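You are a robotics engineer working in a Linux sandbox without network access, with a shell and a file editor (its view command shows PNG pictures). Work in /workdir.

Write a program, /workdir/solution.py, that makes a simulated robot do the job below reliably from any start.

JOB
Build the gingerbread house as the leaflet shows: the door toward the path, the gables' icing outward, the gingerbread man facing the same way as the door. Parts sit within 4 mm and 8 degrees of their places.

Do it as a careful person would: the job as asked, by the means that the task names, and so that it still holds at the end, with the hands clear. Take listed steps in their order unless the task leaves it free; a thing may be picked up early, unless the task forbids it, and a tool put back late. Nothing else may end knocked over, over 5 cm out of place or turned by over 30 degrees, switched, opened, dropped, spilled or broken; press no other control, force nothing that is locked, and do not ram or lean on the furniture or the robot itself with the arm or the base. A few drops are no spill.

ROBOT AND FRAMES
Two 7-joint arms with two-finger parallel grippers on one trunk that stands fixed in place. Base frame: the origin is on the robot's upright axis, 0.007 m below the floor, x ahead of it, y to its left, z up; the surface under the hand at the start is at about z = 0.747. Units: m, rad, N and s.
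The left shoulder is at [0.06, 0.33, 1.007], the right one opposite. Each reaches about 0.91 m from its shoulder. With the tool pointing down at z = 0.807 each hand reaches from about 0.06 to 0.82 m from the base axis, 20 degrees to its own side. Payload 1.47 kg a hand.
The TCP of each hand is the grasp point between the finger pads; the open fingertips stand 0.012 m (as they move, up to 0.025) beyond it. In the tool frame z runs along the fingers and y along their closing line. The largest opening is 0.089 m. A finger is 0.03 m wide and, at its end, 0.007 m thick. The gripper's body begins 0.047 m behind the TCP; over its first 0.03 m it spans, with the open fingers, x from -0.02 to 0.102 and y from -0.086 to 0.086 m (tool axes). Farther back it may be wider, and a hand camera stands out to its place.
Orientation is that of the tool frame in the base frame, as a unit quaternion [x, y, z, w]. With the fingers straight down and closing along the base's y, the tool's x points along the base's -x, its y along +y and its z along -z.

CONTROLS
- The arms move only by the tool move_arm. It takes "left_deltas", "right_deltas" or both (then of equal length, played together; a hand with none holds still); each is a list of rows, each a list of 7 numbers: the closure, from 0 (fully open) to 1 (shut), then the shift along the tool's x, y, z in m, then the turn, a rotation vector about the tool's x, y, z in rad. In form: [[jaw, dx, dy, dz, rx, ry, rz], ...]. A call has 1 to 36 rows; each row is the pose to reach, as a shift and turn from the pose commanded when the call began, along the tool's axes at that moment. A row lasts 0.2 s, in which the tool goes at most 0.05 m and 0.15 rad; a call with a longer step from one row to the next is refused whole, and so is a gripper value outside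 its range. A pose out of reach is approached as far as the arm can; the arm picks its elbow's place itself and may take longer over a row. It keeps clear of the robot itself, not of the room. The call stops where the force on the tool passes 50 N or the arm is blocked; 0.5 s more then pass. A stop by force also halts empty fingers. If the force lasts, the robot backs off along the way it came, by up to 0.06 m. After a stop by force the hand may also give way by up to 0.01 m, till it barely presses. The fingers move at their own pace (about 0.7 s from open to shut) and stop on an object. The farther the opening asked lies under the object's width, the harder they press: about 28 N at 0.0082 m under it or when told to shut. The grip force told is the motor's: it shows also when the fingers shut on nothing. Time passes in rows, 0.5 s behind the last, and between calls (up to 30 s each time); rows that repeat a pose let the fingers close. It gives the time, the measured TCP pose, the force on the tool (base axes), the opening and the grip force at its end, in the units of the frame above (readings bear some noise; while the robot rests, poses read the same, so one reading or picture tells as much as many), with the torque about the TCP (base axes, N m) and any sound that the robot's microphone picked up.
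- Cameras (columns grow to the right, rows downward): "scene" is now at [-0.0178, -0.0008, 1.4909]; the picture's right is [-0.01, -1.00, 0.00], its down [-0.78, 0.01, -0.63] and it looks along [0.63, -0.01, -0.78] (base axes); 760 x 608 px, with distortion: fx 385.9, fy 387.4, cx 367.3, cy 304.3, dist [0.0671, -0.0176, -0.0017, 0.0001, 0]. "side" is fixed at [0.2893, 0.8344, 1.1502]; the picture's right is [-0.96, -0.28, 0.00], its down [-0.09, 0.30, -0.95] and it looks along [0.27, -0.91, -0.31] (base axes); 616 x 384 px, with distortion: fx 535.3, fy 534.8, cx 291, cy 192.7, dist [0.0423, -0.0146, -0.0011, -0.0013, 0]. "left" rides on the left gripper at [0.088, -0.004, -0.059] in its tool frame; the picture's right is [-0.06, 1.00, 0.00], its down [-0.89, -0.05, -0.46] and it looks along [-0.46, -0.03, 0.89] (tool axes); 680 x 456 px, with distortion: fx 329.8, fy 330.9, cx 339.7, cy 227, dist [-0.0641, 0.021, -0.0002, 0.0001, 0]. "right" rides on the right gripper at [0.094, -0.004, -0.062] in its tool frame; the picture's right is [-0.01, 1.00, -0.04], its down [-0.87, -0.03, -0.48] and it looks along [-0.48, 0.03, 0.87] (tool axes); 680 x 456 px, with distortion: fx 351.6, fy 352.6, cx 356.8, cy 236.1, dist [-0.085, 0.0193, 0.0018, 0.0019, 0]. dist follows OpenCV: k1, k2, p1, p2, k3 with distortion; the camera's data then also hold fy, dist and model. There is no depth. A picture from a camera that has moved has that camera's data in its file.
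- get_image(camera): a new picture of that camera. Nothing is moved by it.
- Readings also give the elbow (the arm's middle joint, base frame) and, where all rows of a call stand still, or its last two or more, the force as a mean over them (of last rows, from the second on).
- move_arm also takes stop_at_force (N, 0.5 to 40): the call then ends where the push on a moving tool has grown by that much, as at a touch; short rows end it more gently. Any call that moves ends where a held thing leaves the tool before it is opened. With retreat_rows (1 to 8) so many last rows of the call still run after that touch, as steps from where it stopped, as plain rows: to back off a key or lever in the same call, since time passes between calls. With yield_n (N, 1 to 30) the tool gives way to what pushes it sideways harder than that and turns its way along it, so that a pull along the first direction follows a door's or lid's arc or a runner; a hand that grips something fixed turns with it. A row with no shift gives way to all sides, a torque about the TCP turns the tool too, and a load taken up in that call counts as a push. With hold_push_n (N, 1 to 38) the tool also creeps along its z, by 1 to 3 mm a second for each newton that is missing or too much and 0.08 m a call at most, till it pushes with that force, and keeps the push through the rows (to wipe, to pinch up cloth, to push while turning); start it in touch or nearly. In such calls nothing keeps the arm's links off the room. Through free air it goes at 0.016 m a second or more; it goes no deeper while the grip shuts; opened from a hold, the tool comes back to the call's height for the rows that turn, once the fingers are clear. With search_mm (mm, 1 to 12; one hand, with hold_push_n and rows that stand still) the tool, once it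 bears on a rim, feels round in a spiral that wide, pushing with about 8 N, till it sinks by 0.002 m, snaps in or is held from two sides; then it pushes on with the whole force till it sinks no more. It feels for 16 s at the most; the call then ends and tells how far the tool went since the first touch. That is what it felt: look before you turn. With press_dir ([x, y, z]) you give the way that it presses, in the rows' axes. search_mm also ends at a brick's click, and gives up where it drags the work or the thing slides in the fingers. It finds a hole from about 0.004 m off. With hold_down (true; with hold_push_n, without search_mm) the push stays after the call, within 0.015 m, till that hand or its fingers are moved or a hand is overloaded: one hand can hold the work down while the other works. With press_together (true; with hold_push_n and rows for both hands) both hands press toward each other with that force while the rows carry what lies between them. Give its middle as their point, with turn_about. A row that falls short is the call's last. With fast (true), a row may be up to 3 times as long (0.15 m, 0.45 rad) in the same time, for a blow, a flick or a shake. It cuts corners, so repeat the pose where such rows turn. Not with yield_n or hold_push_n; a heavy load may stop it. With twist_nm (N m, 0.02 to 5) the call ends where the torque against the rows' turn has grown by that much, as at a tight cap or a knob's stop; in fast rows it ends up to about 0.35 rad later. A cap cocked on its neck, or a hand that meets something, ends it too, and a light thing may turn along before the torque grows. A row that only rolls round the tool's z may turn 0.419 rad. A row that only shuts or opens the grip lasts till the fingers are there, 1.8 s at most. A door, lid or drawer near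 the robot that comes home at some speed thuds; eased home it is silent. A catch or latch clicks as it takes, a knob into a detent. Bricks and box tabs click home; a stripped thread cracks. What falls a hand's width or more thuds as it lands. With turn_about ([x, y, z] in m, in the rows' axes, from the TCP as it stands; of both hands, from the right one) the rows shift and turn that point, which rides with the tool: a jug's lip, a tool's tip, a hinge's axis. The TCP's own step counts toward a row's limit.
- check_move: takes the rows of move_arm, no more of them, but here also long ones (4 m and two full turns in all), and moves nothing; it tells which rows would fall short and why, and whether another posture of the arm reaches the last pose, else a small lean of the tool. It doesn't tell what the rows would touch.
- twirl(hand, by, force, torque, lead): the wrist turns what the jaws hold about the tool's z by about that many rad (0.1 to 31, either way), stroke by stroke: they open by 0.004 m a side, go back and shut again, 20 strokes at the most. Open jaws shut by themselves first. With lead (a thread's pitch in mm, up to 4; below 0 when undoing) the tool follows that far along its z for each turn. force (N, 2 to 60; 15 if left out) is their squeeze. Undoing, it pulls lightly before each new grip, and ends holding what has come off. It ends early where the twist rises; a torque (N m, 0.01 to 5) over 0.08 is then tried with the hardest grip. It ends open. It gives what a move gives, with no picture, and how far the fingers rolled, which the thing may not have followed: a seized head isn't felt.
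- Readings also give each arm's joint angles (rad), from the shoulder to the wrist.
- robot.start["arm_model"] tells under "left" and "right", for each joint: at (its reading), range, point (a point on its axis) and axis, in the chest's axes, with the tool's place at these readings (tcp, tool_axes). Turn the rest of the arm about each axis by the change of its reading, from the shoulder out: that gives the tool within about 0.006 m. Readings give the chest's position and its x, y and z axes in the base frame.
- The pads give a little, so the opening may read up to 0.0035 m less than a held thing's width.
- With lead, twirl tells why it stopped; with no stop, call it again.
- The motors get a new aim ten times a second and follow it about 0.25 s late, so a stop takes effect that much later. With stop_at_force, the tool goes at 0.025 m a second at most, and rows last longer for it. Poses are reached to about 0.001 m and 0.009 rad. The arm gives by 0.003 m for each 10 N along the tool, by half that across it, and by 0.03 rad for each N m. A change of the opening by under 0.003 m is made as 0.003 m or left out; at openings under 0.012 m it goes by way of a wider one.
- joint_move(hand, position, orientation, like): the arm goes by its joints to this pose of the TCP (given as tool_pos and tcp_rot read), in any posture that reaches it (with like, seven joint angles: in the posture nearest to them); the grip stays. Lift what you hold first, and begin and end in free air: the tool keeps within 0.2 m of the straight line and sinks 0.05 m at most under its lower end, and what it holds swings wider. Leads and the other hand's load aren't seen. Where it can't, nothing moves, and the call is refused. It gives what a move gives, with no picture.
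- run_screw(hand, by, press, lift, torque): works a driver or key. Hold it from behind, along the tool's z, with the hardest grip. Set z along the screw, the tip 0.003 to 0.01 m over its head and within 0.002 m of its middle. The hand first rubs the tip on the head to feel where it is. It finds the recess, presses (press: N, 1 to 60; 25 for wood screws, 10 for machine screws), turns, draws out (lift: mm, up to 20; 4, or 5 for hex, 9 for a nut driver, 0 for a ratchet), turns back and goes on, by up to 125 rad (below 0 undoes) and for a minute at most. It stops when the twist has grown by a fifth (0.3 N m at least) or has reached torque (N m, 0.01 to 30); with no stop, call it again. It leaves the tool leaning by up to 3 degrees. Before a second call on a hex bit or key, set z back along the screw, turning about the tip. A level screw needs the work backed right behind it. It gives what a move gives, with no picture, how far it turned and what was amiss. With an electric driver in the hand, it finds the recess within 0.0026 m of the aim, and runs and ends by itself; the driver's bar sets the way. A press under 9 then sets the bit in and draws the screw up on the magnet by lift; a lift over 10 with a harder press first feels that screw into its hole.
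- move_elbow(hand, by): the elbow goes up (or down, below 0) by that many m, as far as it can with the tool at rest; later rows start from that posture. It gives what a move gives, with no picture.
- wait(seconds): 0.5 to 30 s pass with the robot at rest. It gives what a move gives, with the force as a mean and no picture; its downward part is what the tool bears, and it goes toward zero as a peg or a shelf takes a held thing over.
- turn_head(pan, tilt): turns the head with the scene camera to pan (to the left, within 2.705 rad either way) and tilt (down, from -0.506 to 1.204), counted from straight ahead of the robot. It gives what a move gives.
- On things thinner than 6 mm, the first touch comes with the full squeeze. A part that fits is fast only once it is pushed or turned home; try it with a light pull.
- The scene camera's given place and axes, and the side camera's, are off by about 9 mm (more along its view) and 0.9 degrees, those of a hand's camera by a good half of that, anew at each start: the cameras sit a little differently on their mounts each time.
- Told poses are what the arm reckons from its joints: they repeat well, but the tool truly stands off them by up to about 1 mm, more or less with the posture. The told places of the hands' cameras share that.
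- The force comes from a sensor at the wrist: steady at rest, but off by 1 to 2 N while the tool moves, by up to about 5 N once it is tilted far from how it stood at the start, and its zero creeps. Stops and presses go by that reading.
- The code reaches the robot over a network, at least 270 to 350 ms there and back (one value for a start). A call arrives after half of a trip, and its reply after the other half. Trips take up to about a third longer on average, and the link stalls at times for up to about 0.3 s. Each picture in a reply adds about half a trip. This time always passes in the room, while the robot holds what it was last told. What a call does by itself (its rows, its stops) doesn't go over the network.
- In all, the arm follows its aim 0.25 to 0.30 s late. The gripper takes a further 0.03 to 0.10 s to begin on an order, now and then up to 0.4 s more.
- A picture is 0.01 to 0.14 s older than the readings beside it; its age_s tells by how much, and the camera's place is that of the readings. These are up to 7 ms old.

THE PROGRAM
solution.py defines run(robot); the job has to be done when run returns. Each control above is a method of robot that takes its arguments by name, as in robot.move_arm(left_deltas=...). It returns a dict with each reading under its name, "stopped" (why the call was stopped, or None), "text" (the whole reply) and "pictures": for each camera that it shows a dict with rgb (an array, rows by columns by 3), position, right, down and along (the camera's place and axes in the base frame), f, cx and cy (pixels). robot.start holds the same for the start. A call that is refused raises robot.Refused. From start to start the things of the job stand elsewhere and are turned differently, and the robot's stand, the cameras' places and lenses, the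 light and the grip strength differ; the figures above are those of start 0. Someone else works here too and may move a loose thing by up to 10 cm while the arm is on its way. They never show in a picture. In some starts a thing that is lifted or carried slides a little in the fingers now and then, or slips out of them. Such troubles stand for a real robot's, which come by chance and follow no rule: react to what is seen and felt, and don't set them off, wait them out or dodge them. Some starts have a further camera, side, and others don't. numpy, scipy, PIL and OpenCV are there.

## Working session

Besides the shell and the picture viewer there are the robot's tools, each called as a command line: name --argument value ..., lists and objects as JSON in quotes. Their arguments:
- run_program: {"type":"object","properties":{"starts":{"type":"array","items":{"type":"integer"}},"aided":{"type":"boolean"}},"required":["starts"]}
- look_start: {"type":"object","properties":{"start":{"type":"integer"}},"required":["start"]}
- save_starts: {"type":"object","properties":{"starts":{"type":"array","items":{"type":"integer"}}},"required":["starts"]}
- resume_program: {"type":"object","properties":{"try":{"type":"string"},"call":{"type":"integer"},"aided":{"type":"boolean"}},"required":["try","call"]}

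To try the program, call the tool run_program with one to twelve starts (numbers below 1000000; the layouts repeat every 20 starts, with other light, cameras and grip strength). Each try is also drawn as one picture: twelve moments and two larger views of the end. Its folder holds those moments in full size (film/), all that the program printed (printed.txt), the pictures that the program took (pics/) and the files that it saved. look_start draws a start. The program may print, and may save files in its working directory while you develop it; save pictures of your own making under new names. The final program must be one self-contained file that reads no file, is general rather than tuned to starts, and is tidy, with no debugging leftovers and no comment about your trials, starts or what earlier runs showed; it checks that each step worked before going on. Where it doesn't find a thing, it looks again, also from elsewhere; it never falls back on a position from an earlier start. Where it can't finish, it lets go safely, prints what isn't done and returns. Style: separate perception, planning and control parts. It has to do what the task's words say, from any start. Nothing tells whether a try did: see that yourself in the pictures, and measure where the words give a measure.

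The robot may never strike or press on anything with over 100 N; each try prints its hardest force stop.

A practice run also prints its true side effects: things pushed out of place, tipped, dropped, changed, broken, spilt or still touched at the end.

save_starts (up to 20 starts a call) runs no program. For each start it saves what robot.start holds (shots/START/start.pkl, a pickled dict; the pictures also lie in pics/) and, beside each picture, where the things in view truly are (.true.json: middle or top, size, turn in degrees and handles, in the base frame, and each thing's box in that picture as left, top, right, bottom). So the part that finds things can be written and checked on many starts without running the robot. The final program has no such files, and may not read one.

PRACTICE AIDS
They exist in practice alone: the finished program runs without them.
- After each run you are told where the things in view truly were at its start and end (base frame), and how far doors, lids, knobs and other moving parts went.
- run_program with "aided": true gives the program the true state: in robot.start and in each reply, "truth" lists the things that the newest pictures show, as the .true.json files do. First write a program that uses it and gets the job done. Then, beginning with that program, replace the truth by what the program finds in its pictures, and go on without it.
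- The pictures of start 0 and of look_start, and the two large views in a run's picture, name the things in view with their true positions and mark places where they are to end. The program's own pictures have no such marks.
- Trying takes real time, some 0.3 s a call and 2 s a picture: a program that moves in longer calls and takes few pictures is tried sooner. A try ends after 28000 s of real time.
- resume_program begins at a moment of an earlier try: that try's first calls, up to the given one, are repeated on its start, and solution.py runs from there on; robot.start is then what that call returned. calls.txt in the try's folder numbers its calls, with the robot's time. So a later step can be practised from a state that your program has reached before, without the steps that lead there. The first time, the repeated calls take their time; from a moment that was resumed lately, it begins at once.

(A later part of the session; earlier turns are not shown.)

View /tmp/a.png

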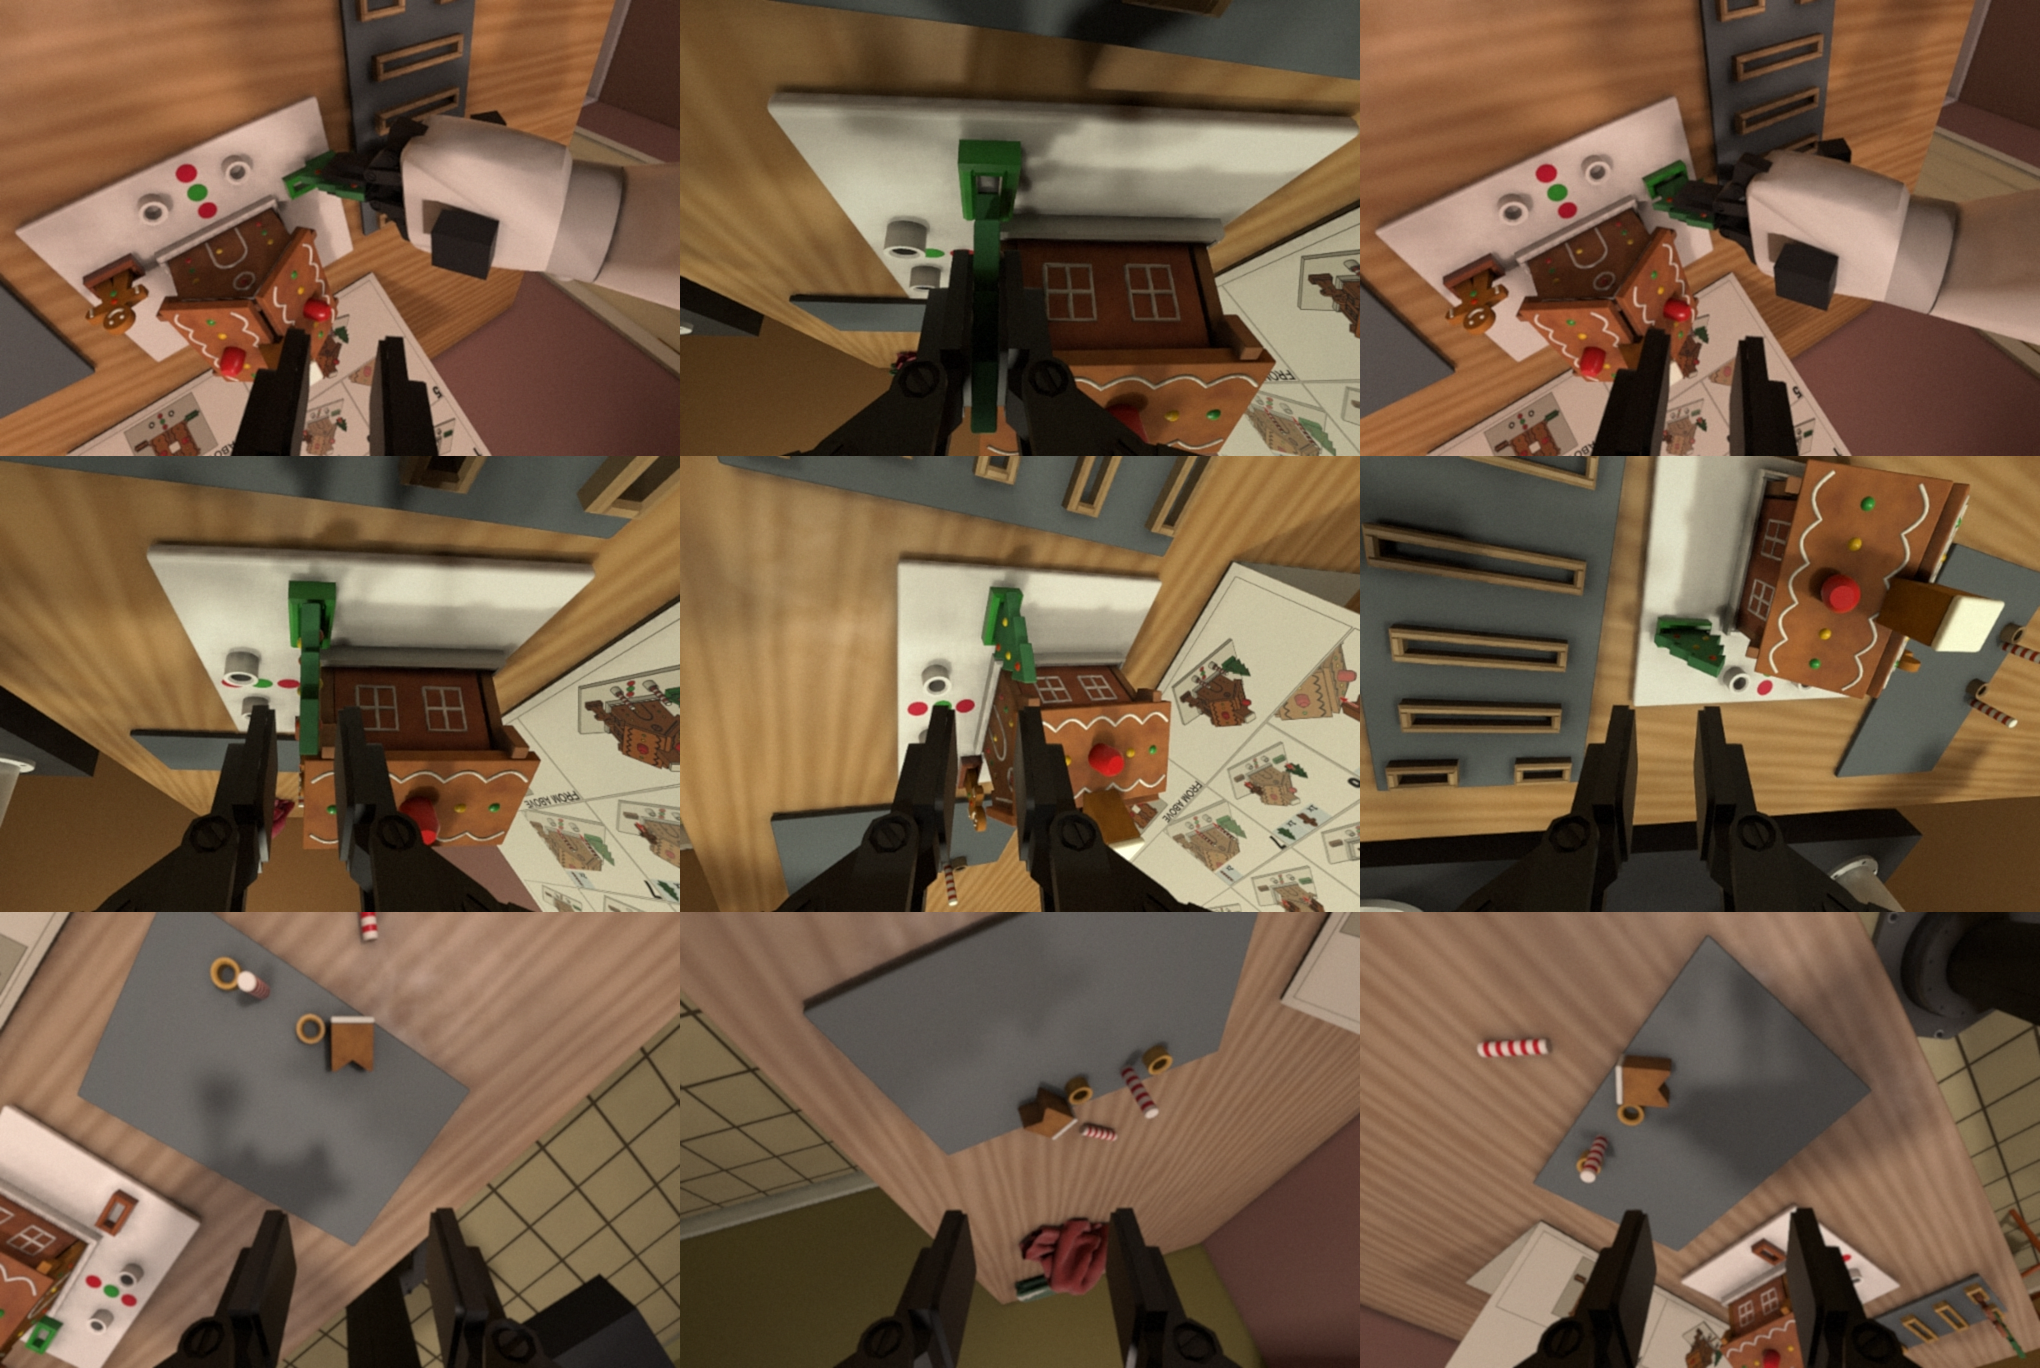

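```bash
cd /workdir && wc -l src/*.py && cat src/00_geometry.py src/10_models.py src/15_scene.py
```

```text
   115 src/00_geometry.py
   371 src/10_models.py
    84 src/15_scene.py
   611 src/20_perception.py
   195 src/30_paths.py
   290 src/35_grips.py
   173 src/40_control.py
   153 src/50_survey.py
   229 src/60_job.py
  2221 total
"""Builds the gingerbread house as its leaflet shows.

Models describe the things and the gripper. Perception fits those models to the edges in the
pictures. Planning picks viewpoints, grips and paths. Control moves the arms. The job ties them
together and checks each step. Poses are 4 x 4 matrices; lengths are in m, named angles in degrees.
"""
import heapq
import itertools
from contextlib import suppress
from copy import copy
from dataclasses import dataclass, field, replace
from functools import cache, cached_property

import cv2
import numpy as np
from scipy.spatial.transform import Rotation

# ======================================================================================
# Geometry
# ======================================================================================

IDENTITY = np.eye(4)
UP = np.array([0.0, 0.0, 1.0])


def pose(rotation=np.eye(3), position=(0, 0, 0)):
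    matrix = np.eye(4)
    matrix[:3, :3], matrix[:3, 3] = rotation, position
    return matrix


def shift(x=0.0, y=0.0, z=0.0):
    return pose(position=(x, y, z))


def turn(axis, degrees):
    return pose(Rotation.from_euler(axis, degrees, degrees=True).as_matrix())


def screw(step):
    """The pose given by a shift and a rotation vector."""
    return pose(Rotation.from_rotvec(step[3:]).as_matrix(), step[:3])


def about(point, motion):
    """The motion with its turn centred on the point."""
    return pose(position=point) @ motion @ pose(position=-np.asarray(point))


def inverse(matrix):
    return np.linalg.inv(matrix)


def carried(matrix, points):
    return np.asarray(points) @ matrix[:3, :3].T + matrix[:3, 3]


def length(vectors):
    return np.linalg.norm(vectors, axis=-1)


def unit(vectors):
    return vectors / np.maximum(length(vectors), 1e-12)[..., None]


def dot(a, b):
    return (a * b).sum(-1)


def angle_between(a, b):
    """The angle, in degrees, of the turn from one pose to another."""
    return np.degrees(np.arccos(np.clip(((a[:3, :3] * b[:3, :3]).sum() - 1) / 2, -1, 1)))


def heading(degrees):
    return np.array([np.cos(np.radians(degrees)), np.sin(np.radians(degrees)), 0.0])


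def bearing(vector):
    return np.degrees(np.arctan2(vector[1], vector[0]))


def rectangle(half_x, half_y, x=0.0, y=0.0):
    return np.array([(-1, -1), (1, -1), (1, 1), (-1, 1)]) * (half_x, half_y) + (x, y)


def arc(radius, x=0.0, y=0.0, first=0.0, last=342.0, count=20):
    angles = np.radians(np.linspace(first, last, count))
    return radius * np.c_[np.cos(angles), np.sin(angles)] + (x, y)


def mirrored(right_half):
    """A counterclockwise outline from its right half, listed from the bottom up."""
    right = [tuple(corner) for corner in right_half]
    return np.array(right + [(-x, y) for x, y in right[::-1] if x > 1e-6])


def beads(start, end, spacing):
    """Evenly spaced points along a line."""
    count = max(1, int(round(length(end - start) / spacing)))
    return start + (np.arange(count)[:, None] + 0.5) / count * (end - start)


def trapezoids(outline):
    """Cuts a polygon into trapezoids with level tops and bottoms."""
    levels = np.unique(outline[:, 1].round(5))
    sides = list(zip(outline, np.roll(outline, -1, 0)))
    for low, high in zip(levels, levels[1:]):
        middle = (low + high) / 2
        cuts = [[a[0] + (b[0] - a[0]) * (y - a[1]) / (b[1] - a[1]) for y in (low, high)]
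                for a, b in sides if (a[1] - middle) * (b[1] - middle) < 0]
        cuts.sort(key=sum)
        for left, right in zip(cuts[::2], cuts[1::2]):
            yield np.array([(left[0], low), (right[0], low), (right[1], high), (left[1], high)])


# ======================================================================================
# Models
# ======================================================================================

SPACING = 0.004
THICKNESS = 0.008
UPRIGHT = turn("x", 90)  # lays a plate's drawing into its x-z plane, the iced face toward -y
FLAT = [(0, 1, 0), (0, -1, 0)]
SIDEWAYS, ENDWAYS = turn("z", 90), turn("x", 90) @ turn("y", 90)  # frames for closing along a part's x and its z
PITCH = 35.0
RIDGE_Y, RIDGE_Z = 0.030, 0.105
SLAB, BOARD = 0.010, 0.009
FULL_OPENING = 0.089


@dataclass
class Pinch:
    """A way to hold a part: the pads close along the frame's y and cover one of the areas of the outline (x, z)."""
    frame: np.ndarray
    width: float
    outline: np.ndarray
    areas: tuple
    offsets: tuple
    angles: range = range(0, 360, 15)
    play: float = 0.006
    penalty: float = 0.0


class Shape:
    """A rigid thing with its origin under its middle."""

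    def __init__(self, name, clarity=0.55):
        self.name = name
        self.clarity = clarity  # the share of its edges that pictures can be expected to show
        self.edges = np.zeros((0, 4, 3))  # point, direction, and the normals of the two faces
        self.solids = np.zeros((0, 6, 4))  # convex pieces, as planes
        self.skin = np.zeros((0, 3))
        self.icing = np.zeros((0, 4, 3))  # the last of the edges, which are white lines
        self.form = self  # the shape without its icing
        self.paint = {}  # colour -> points and normals
        self.same = [IDENTITY]  # turns that change nothing
        self.alike = [IDENTITY]  # turns that change only the decoration
        self.stands = [(0, 0, -1)]  # sides it can be set down on
        self.lies = []  # other sides it can rest on
        self.pinches = []

    def line(self, start, end, normal, other):
        points = beads(start, end, SPACING)
        rest = np.broadcast_to([unit(end - start), normal, other], (len(points), 3, 3))
        self.edges = np.concatenate([self.edges, np.concatenate([points[:, None], rest], 1)])

    def loop(self, outline, level, frame=IDENTITY, facing=1, walls=1):
        """The edges round a level face; walls is 1 round a block, -1 round a hole, 0 round a print."""
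        corners = carried(frame, np.c_[outline, np.full(len(outline), level)])
        axis = frame[:3, 2]
        for start, end in zip(corners, np.roll(corners, -1, 0)):
            wall = walls * np.cross(unit(end - start), axis) if walls else facing * axis
            self.line(start, end, facing * axis, wall)

    def prism(self, outline, low, high, frame=IDENTITY, colour=None, edges=True):
        lower, upper = (carried(frame, np.c_[outline, np.full(len(outline), h)]) for h in (low, high))
        axis = frame[:3, 2]
        sides = np.cross(unit(np.roll(lower, -1, 0) - lower), axis)
        if edges:
            self.loop(outline, low, frame, -1)
            self.loop(outline, high, frame)
            for k in range(len(outline)):
                self.line(lower[k], upper[k], sides[k - 1], sides[k])
        for piece in trapezoids(outline):
            corners = carried(frame, np.c_[piece, np.full(4, low)])
            normals = np.cross(unit(np.roll(corners, -1, 0) - corners), axis)
            normals[0], normals[2] = -frame[:3, 1], frame[:3, 1]
            planes = np.r_[np.c_[normals, dot(normals, corners)],
                           [[*-axis, -axis @ lower[0]], [*axis, axis @ upper[0]]]]
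            self.solids = np.concatenate([self.solids, planes[None]])
        inside = filling(outline)
        faces = [(carried(frame, np.c_[inside, np.full(len(inside), h)]), s * axis)
                 for h, s in ((low, -1), (high, 1))]
        rim = [lower, upper]
        for k in range(len(outline)):
            foot = beads(lower[k], lower[(k + 1) % len(outline)], SPACING)
            wall = foot[:, None] + beads(low * axis, high * axis, SPACING) - low * axis
            faces.append((wall.reshape(-1, 3), sides[k]))
            rim += [foot, foot + (high - low) * axis]
        self.skin = np.concatenate([self.skin, *rim, *(points for points, _ in faces)])
        for points, normal in faces if colour else ():
            self.coat(colour, points, normal)

    def coat(self, colour, points, normal):
        patch = np.stack([points, np.broadcast_to(normal, points.shape)], 1)
        self.paint[colour] = np.concatenate([self.paint.get(colour, np.zeros((0, 2, 3))), patch])

    def pipe(self, drawing, frame=UPRIGHT):
        """A line of white icing on a plate."""
        corners = carried(frame, np.c_[drawing, np.full(len(drawing), THICKNESS / 2 + 0.0005)])
        for start, end in zip(corners, corners[1:]):
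            self.line(start, end, frame[:3, 2], frame[:3, 2])
        self.icing = self.edges[len(self.form.edges):]

    def iced(self, name):
        """A part of this form, to pipe icing on."""
        shape = copy(self)
        shape.name = name
        return shape

    @cached_property
    def middle(self):
        return (self.skin.min(0) + self.skin.max(0)) / 2

    @cached_property
    def corners(self):
        return np.array(list(itertools.product(*zip(self.skin.min(0), self.skin.max(0)))))

    @cached_property
    def twins(self):
        """All turns that keep the form."""
        return [a @ b for a in self.same for b in self.alike]

    @cached_property
    def radius(self):
        return length(self.skin - self.middle).max()


def filling(outline, spacing=SPACING):
    """Points spread over the inside of a polygon."""
    low, high = outline.min(0), outline.max(0)
    axes = [beads(low[k:k + 1], high[k:k + 1], spacing)[:, 0] for k in (0, 1)]
    contour = (outline * 1000).astype(np.float32)
    return np.array([p for p in itertools.product(*axes)
                     if cv2.pointPolygonTest(contour, (p[0] * 1000, p[1] * 1000), True) > 0.2])


def plate(name, outline, clarity, colour="baked"):
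    shape = Shape(name, clarity)
    shape.prism(outline, -THICKNESS / 2, THICKNESS / 2, UPRIGHT, colour)
    shape.stands += FLAT
    shape.pinches.append(Pinch(IDENTITY, THICKNESS, outline, (7.5e-4, 5.2e-4, 3.3e-4),
                               (0, -0.008, 0.008, -0.018, 0.018)))
    return shape


def edge_pinch(frame, width, low, high, offsets=(0, -0.007, 0.007, -0.011, 0.011, -0.015, 0.015), **options):
    """Holding a plate by two of its edges, which run from low to high along the frame's z."""
    outline = rectangle(THICKNESS / 2, (high - low) / 2, 0, (high + low) / 2)
    return Pinch(frame, width, outline, (0.006 * min(high - low, 0.03), 3.3e-5), offsets, penalty=1.0, **options)


def gables():
    shape = plate("gable", mirrored([(0.050, 0), (0.050, 0.0563), (0.0589, 0.0503), (0.0696, 0.0648),
                                     (0.0638, 0.0688), (0.0595, 0.0633), (0, RIDGE_Z)]), 0.55)
    shape.alike = [IDENTITY, turn("z", 180)]
    shape.stands += [(-0.957, 0, -0.289), (0.957, 0, -0.289)]
    for flip in shape.alike:  # too wide for the jaws, but for the wedge of foot and slope
        frame = flip @ shift(x=0.15) @ turn("y", PITCH / 2) @ ENDWAYS
        shape.pinches.append(edge_pinch(frame, 0.08, -0.126, -0.096, (0,), angles=range(90, 360, 180), play=0.0045))
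    door, window = shape.iced("door gable"), shape.iced("window gable")
    for gable in (door, window):
        gable.pipe([(-0.047, 0.0656), (0, 0.0985), (0.047, 0.0656)])
    door.pipe(arc(0.008, 0, 0.079, 0, 360, 15))
    door.pipe([(0.014, 0.02), *arc(0.014, 0, 0.043, 0, 180, 10), (-0.014, 0.02)])
    window.pipe(arc(0.0188, 0, 0.057, 0, 360, 31))
    window.pipe([(-0.017, 0.057), (0.017, 0.057)])
    window.pipe([(0, 0.040), (0, 0.074)])
    return door, window


def side_wall():
    shape = plate("side wall", rectangle(0.044, 0.034, 0, 0.034), 0.62)
    shape.same = [IDENTITY, turn("z", 180)]
    shape.alike = [IDENTITY, about((0, 0, 0.034), turn("x", 180))]
    shape.stands += [(1, 0, 0), (-1, 0, 0)]
    shape.lies = [(0, 0, 1)]
    shape.pinches.append(edge_pinch(shift(z=0.034) @ ENDWAYS, 0.068, -0.044, 0.044))
    shape = shape.iced(shape.name)
    for side, x, bar in itertools.product(shape.same, (-0.02, 0.02), (-1, 0, 1)):
        shape.pipe([(x + bar * 0.0112, 0.026), (x + bar * 0.0112, 0.050)], side @ UPRIGHT)
        shape.pipe([(x - 0.01, 0.038 + bar * 0.0128), (x + 0.01, 0.038 + bar * 0.0128)], side @ UPRIGHT)
    return shape


def man():
    half = [(0, 0.022), (0.003, 0), (0.013, 0), (0.014, 0.004), (0.0138, 0.011), (0.0105, 0.035), (0.0203, 0.036),
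            (0.024, 0.0405), (0.0203, 0.0455), (0.008, 0.048), *arc(0.0105, 0, 0.0575, -45, 90, 8)]
    shape = plate("gingerbread man", mirrored(half), 0.48)
    shape.alike = [IDENTITY, turn("z", 180)]
    shape.pinches += [edge_pinch(SIDEWAYS, 0.048, 0.037, 0.045), edge_pinch(SIDEWAYS, 0.028, 0.002, 0.012),
                      edge_pinch(shift(z=0.034) @ ENDWAYS, 0.068, -0.004, 0.004)]
    shape = shape.iced(shape.name)
    shape.pipe(arc(0.0058, 0, 0.0573, 215, 325, 6))
    for side in (-1, 1):
        shape.pipe([(side * 0.018, z) for z in (0.037, 0.0397, 0.0423, 0.045)])
        shape.pipe([(side * 0.0035, 0.061), (side * 0.0045, 0.061)])
    return shape


def tree():
    shape = plate("tree", mirrored([(0.0125, 0), (0.014, 0.005), (0.014, 0.0177), (0.027, 0.0177), (0.0123, 0.037),
                                    (0.020, 0.037), (0.0073, 0.0545), (0.013, 0.0545), (0, 0.074)]), 0.38, "green")
    shape.same = [IDENTITY, turn("z", 180)]
    shape.pinches += [edge_pinch(SIDEWAYS, 0.040, 0.033, 0.041), edge_pinch(SIDEWAYS, 0.028, 0.002, 0.014),
                      edge_pinch(shift(z=0.037) @ ENDWAYS, 0.074, -0.004, 0.004)]
    return shape


def roof_panel():
    shape, outline = Shape("roof panel"), rectangle(0.0352, 0.0617)
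    shape.prism(outline, 0, THICKNESS, colour="baked")
    shape.prism(arc(0.0094), THICKNESS, 0.022, colour="red")
    shape.prism(arc(0.0062), 0.022, 0.027, colour="red", edges=False)
    shape.loop(arc(0.0062), 0.027)
    shape.same = [IDENTITY, turn("z", 180)]
    shape.stands += [(1, 0, 0), (-1, 0, 0), (0, 1, 0), (0, -1, 0)]
    shape.lies = [(0, 0, 1), (0.545, 0, 0.838), (0, 0.322, 0.947)]
    gumdrop = rectangle(0.003, 0.0075, 0, 0.0155)
    shape.pinches = [Pinch(turn("z", yaw), 0.019, gumdrop, (7.5e-5, 5.5e-5), (0, -0.006, 0.006, -0.012, 0.012),
                           range(120, 241, 15), penalty=0.2 * bool(yaw % 90)) for yaw in range(0, 180, 30)]
    core = shift(z=THICKNESS / 2)
    shape.pinches += [edge_pinch(core @ SIDEWAYS @ turn("y", 90), 0.071, -0.062, 0.062),
                      Pinch(core @ UPRIGHT, THICKNESS, outline, (5.2e-4,), (0, -0.018, 0.018), penalty=2.0)]
    return shape


def chimney():
    shape = Shape("chimney", 0.58)
    side = np.array([(-0.016, 0), (0, 0.0112), (0.016, 0), (0.016, 0.040), (-0.016, 0.040)])
    shape.prism(side, -0.013, 0.013, UPRIGHT, "baked")
    shape.prism(rectangle(0.0164, 0.0134), 0.040, 0.0408, colour="white")
    shape.same = [IDENTITY, turn("z", 180)]
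    shape.stands += [(1, 0, 0), (-1, 0, 0), *FLAT]
    shape.lies = [(0, 0, 1)]
    shape.pinches = [Pinch(turn("z", yaw), width, rectangle(half, 0.0145, 0, 0.0265), (4.5e-4, 2.5e-4),
                           (0, -0.005, 0.005), play=0.008)
                     for yaw, width, half in ((0, 0.0265, 0.016), (90, 0.0325, 0.013))]
    return shape


def stick():
    shape = Shape("peppermint stick", 0.48)
    shape.prism(arc(0.006), 0, 0.055)
    for level, normal in ((0, -UP), (0.055, UP)):
        shape.coat("white", np.c_[arc(0.003), np.full(20, level)], normal)
    for level in np.arange(0.0075, 0.05, 0.01):
        shape.coat("red", np.c_[arc(0.006), np.full(20, level)], np.c_[arc(1), np.zeros(20)])
    for level in np.arange(1, 11) * 0.005:
        ring = np.c_[arc(0.006, count=10, last=324), np.full(10, level)]
        for start, end in zip(ring, np.roll(ring, -1, 0)):
            outward = np.cross(unit(end - start), UP)
            shape.line(start, end, outward, outward)
    flips = (IDENTITY, about((0, 0, 0.0275), turn("y", 180)))
    shape.same = [flip @ turn("z", yaw) for flip in flips for yaw in range(0, 360, 30)]
    shape.stands += [(1, 0, 0)]
    shape.pinches = [Pinch(IDENTITY, 0.012, rectangle(0.002, 0.0275, 0, 0.0275), (1.1e-4, 7e-5, 3e-5),
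                           (0, -0.006, 0.006, -0.012, 0.012), range(90, 181, 15)),
                     edge_pinch(shift(z=0.0275) @ ENDWAYS, 0.055, -0.005, 0.005, play=0.008)]
    return shape


def house_base():
    shape = Shape("house base")
    shape.prism(rectangle(0.125, 0.100), -SLAB, 0, colour="white", edges=False)
    shape.loop(rectangle(0.1239, 0.099), -0.0004, walls=0)
    shape.prism(rectangle(0.057, 0.059, 0, RIDGE_Y), 0, 0.0106, edges=False)
    shape.loop(rectangle(0.0411, 0.0433, 0, RIDGE_Y), 0.0106)
    shape.loop(rectangle(0.0518, 0.0541, 0, RIDGE_Y), 0.012, walls=-1)
    for y, colour in ((-0.044, "red"), (-0.064, "green"), (-0.084, "red")):
        shape.loop(arc(0.0085, 0, y), 0, walls=0)
        shape.coat(colour, np.c_[arc(0.004, 0, y), np.zeros(20)], UP)
    for side, colour in ((-1, "green"), (1, "baked")):
        shape.prism(rectangle(0.0208, 0.0106, side * 0.092, -0.030), 0, 0.010, colour=colour)
        shape.prism(arc(0.0104, side * 0.036, -0.072), 0, 0.0128)
        shape.loop(arc(0.0064, side * 0.036, -0.072), 0.0128, walls=-1)
    return shape


def rack_board():
    shape = Shape("rack board", 0.45)
    shape.prism(rectangle(0.075, 0.135), -BOARD, -0.0007, colour="grey")
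    for half, x, y in ((0.0206, -0.042, -0.115), (0.0206, 0.042, -0.115), (0.051, 0, -0.062), (0.051, 0, -0.008),
                       (0.0575, 0, 0.050), (0.0575, 0, 0.115)):
        shape.prism(rectangle(half, 0.0104, x, y), 0, 0.0102)
    return shape


def roof_board():
    shape = Shape("roof board")
    shape.prism(rectangle(0.095, 0.145), -BOARD, -0.0007, colour="grey")
    for y in (0.0, 0.075):
        shape.prism(arc(0.0107, 0.062, y), 0, 0.0135)
        shape.loop(arc(0.0068, 0.062, y), 0.0135, walls=-1)
    return shape


def leaflet():
    shape = Shape("leaflet")
    shape.prism(rectangle(0.21, 0.1485, 0, 0.1485), -0.003, 0, shift(0, -0.097, 0.005) @ turn("x", 60), "white")
    return shape


def squeezed(shape, grip):
    """The shape as it looks between the pads: it gives a little along their closing line."""
    look, axis = copy(shape), grip.tool[:3, 1]
    look.edges = shape.edges.copy()
    look.edges[:, 0] -= 0.0005 / grip.width * np.outer((shape.edges[:, 0] - grip.tool[:3, 3]) @ axis, axis)
    return look


def fingertip(opening):
    """How far the fingertips stand beyond the TCP: the fingers swing on links."""
    return np.sqrt(0.055 ** 2 - (opening / 2 - 0.009) ** 2) - 0.0302


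@cache
def gripper_boxes(opening):
    """The gripper and wrist as boxes (low corner, high corner) in the tool frame; the fingers come first."""
    gap, tip = opening / 2, fingertip(opening)
    boxes = []
    for inner, outer, back, front in ((0, 0.007, 0.020, 0), (0, 0.013, 0.038, 0.020), (0.001, 0.025, 0.050, 0.038),
                                      (0.001, 0.036, 0.070, 0.050)):
        boxes += [((-0.015, gap + inner, tip - back), (0.015, gap + outer, tip - front)),
                  ((-0.015, -gap - outer, tip - back), (0.015, -gap - inner, tip - front))]
    wide = max(0.062, gap + 0.042)
    boxes += [((-0.022, -wide, -0.10), (0.022, wide, -0.047)), ((0, -0.028, -0.11), (0.110, 0.028, -0.047)),
              ((-0.045, -0.055, -0.29), (0.045, 0.055, -0.09))]
    return np.array(boxes)


@cache
def gripper(opening, whole):
    """The gripper, or just the fingers, which its own camera sees."""
    shape = Shape("gripper")
    for low, high in gripper_boxes(opening)[:None if whole else -3]:
        shape.prism(rectangle(*(high - low)[:2] / 2, *(high + low)[:2] / 2), low[2], high[2], edges=False)
    return shape


def open_fingers():
    """The outline of the fully open fingertips, as the hand's own camera sees it."""
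    shape, gap, tip = Shape("fingers"), FULL_OPENING / 2, fingertip(FULL_OPENING) - 0.0008
    lines = (((0.012, 0, 0), (-0.012, 0, 0)), ((-0.0144, 0, -0.004), (-0.0144, 0, -0.024)),
             ((0.016, 0.007, -0.002), (0.016, 0.007, -0.014)), ((0.016, 0.0015, -0.002), (0.016, 0.0075, -0.002)))
    for side, line in itertools.product((-1, 1), lines):
        shape.line(*(np.array(line) + (0, gap, tip)) * (1, side, 1), UP, UP)
    return shape


FINGERS = open_fingers()
BASE, RACK_BOARD, ROOF_BOARD, LEAFLET = house_base(), rack_board(), roof_board(), leaflet()
GABLES = DOOR_GABLE, WINDOW_GABLE = gables()
SIDE_WALL, ROOF_PANEL, CHIMNEY, MAN, TREE, STICK = side_wall(), roof_panel(), chimney(), man(), tree(), stick()


def roof_place(yaw):
    return shift(0, RIDGE_Y, RIDGE_Z) @ turn("z", yaw) @ turn("y", PITCH) @ shift(x=0.0363)


# The leaflet's steps, with the places in the frame of the base, whose path runs toward -y.
STEPS = [
    (DOOR_GABLE, shift(0, RIDGE_Y - 0.049)),
    (WINDOW_GABLE, shift(0, RIDGE_Y + 0.049) @ turn("z", 180)),
    (SIDE_WALL, shift(0.047, RIDGE_Y) @ turn("z", 90)),
    (SIDE_WALL, shift(-0.047, RIDGE_Y) @ turn("z", 90)),
    (ROOF_PANEL, roof_place(180)),
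    (ROOF_PANEL, roof_place(0)),
    (CHIMNEY, shift(0, RIDGE_Y, RIDGE_Z)),
    (MAN, shift(0.092, -0.030)),
    (TREE, shift(-0.092, -0.030)),
    (STICK, shift(-0.036, -0.072)),
    (STICK, shift(0.036, -0.072)),
]


@dataclass(eq=False)
class Thing:
    shape: Shape
    pose: np.ndarray
    score: float = 0.0
    false_alarms: int = 0  # how often a single close view failed to show it where it proved to be

    @property
    def middle(self):
        return carried(self.pose, self.shape.middle)

    @property
    def points(self):
        return carried(self.pose, self.shape.skin)

    def fills(self, shape, place):
        """Whether it is such a part and sits in that place, with a margin to the job's 4 mm and 8 degrees."""
        if self.shape is not shape or length(self.middle - carried(place, shape.middle)) > 0.0033:
            return False
        if shape is STICK:
            return abs(dot(self.pose[:3, 2], place[:3, 2])) > np.cos(np.radians(6.5))
        return min(angle_between(self.pose, place @ same) for same in shape.same) < 6.5

    def holds(self, points, depth=0.0):
        """Which of the points lie inside it, at least so deep."""
        local = carried(inverse(self.pose), points)
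        near = length(local - self.shape.middle) < self.shape.radius - min(depth, 0)
        heights = local[near] @ self.shape.solids[..., :3].transpose(1, 2, 0) - self.shape.solids[..., 3].T[:, None]
        near[near] = (heights < -depth).all(0).any(1)
        return near


@dataclass
class Scene:
    """What is known of the table."""
    table: float
    fixtures: list = field(default_factory=list)
    parts: list = field(default_factory=list)
    visitors: list = field(default_factory=list)  # a hand that waits over the table, and what it holds
    unseen: float = 0.12  # how high things may stand that have not been found

    def fixture(self, shape):
        return next((thing for thing in self.fixtures if thing.shape is shape), None)

    def house(self):
        """For each of the leaflet's steps, the part that is in its place, or None."""
        base = self.fixture(BASE)
        return [next((part for part in self.parts if base and part.fills(shape, base.pose @ place)), None)
                for shape, place in STEPS]

    def move(self, fixture, new_pose):
        """Notes where a fixture is now; the house goes with its base."""
        motion = new_pose @ inverse(fixture.pose)
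        for thing in [fixture, *filter(None, self.house() if fixture.shape is BASE else ())]:
            thing.pose = motion @ thing.pose

    def missing(self):
        shapes = [shape for shape, _ in STEPS]
        for part in self.parts:
            shapes.remove(part.shape)
        return shapes

    def things(self, without=()):
        return [thing for thing in self.fixtures + self.parts + self.visitors if thing not in without]

    def points(self, without=()):
        return np.concatenate([np.zeros((0, 3))] + [thing.points for thing in self.things(without)])

    def inset(self, points):
        """How far the points lie within the spread of the fixtures, where there is sure to be table."""
        hull = cv2.convexHull(np.concatenate([thing.points[:, :2] for thing in self.fixtures]).astype(np.float32))
        return np.array([cv2.pointPolygonTest(hull, (x, y), True) for x, y, _ in points])

    def ground(self, points):
        """The height of the table, board or base slab under the points."""
        height = np.full(np.shape(points)[:-1], self.table)
        for thing in self.fixtures:
            if thing.shape is not LEAFLET:
                local = carried(inverse(thing.pose), points)
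                inside = (np.abs(local[..., :2]) < thing.shape.skin[:, :2].max(0)).all(-1)
                height = np.where(inside, np.maximum(height, thing.pose[2, 3]), height)
        return height
```

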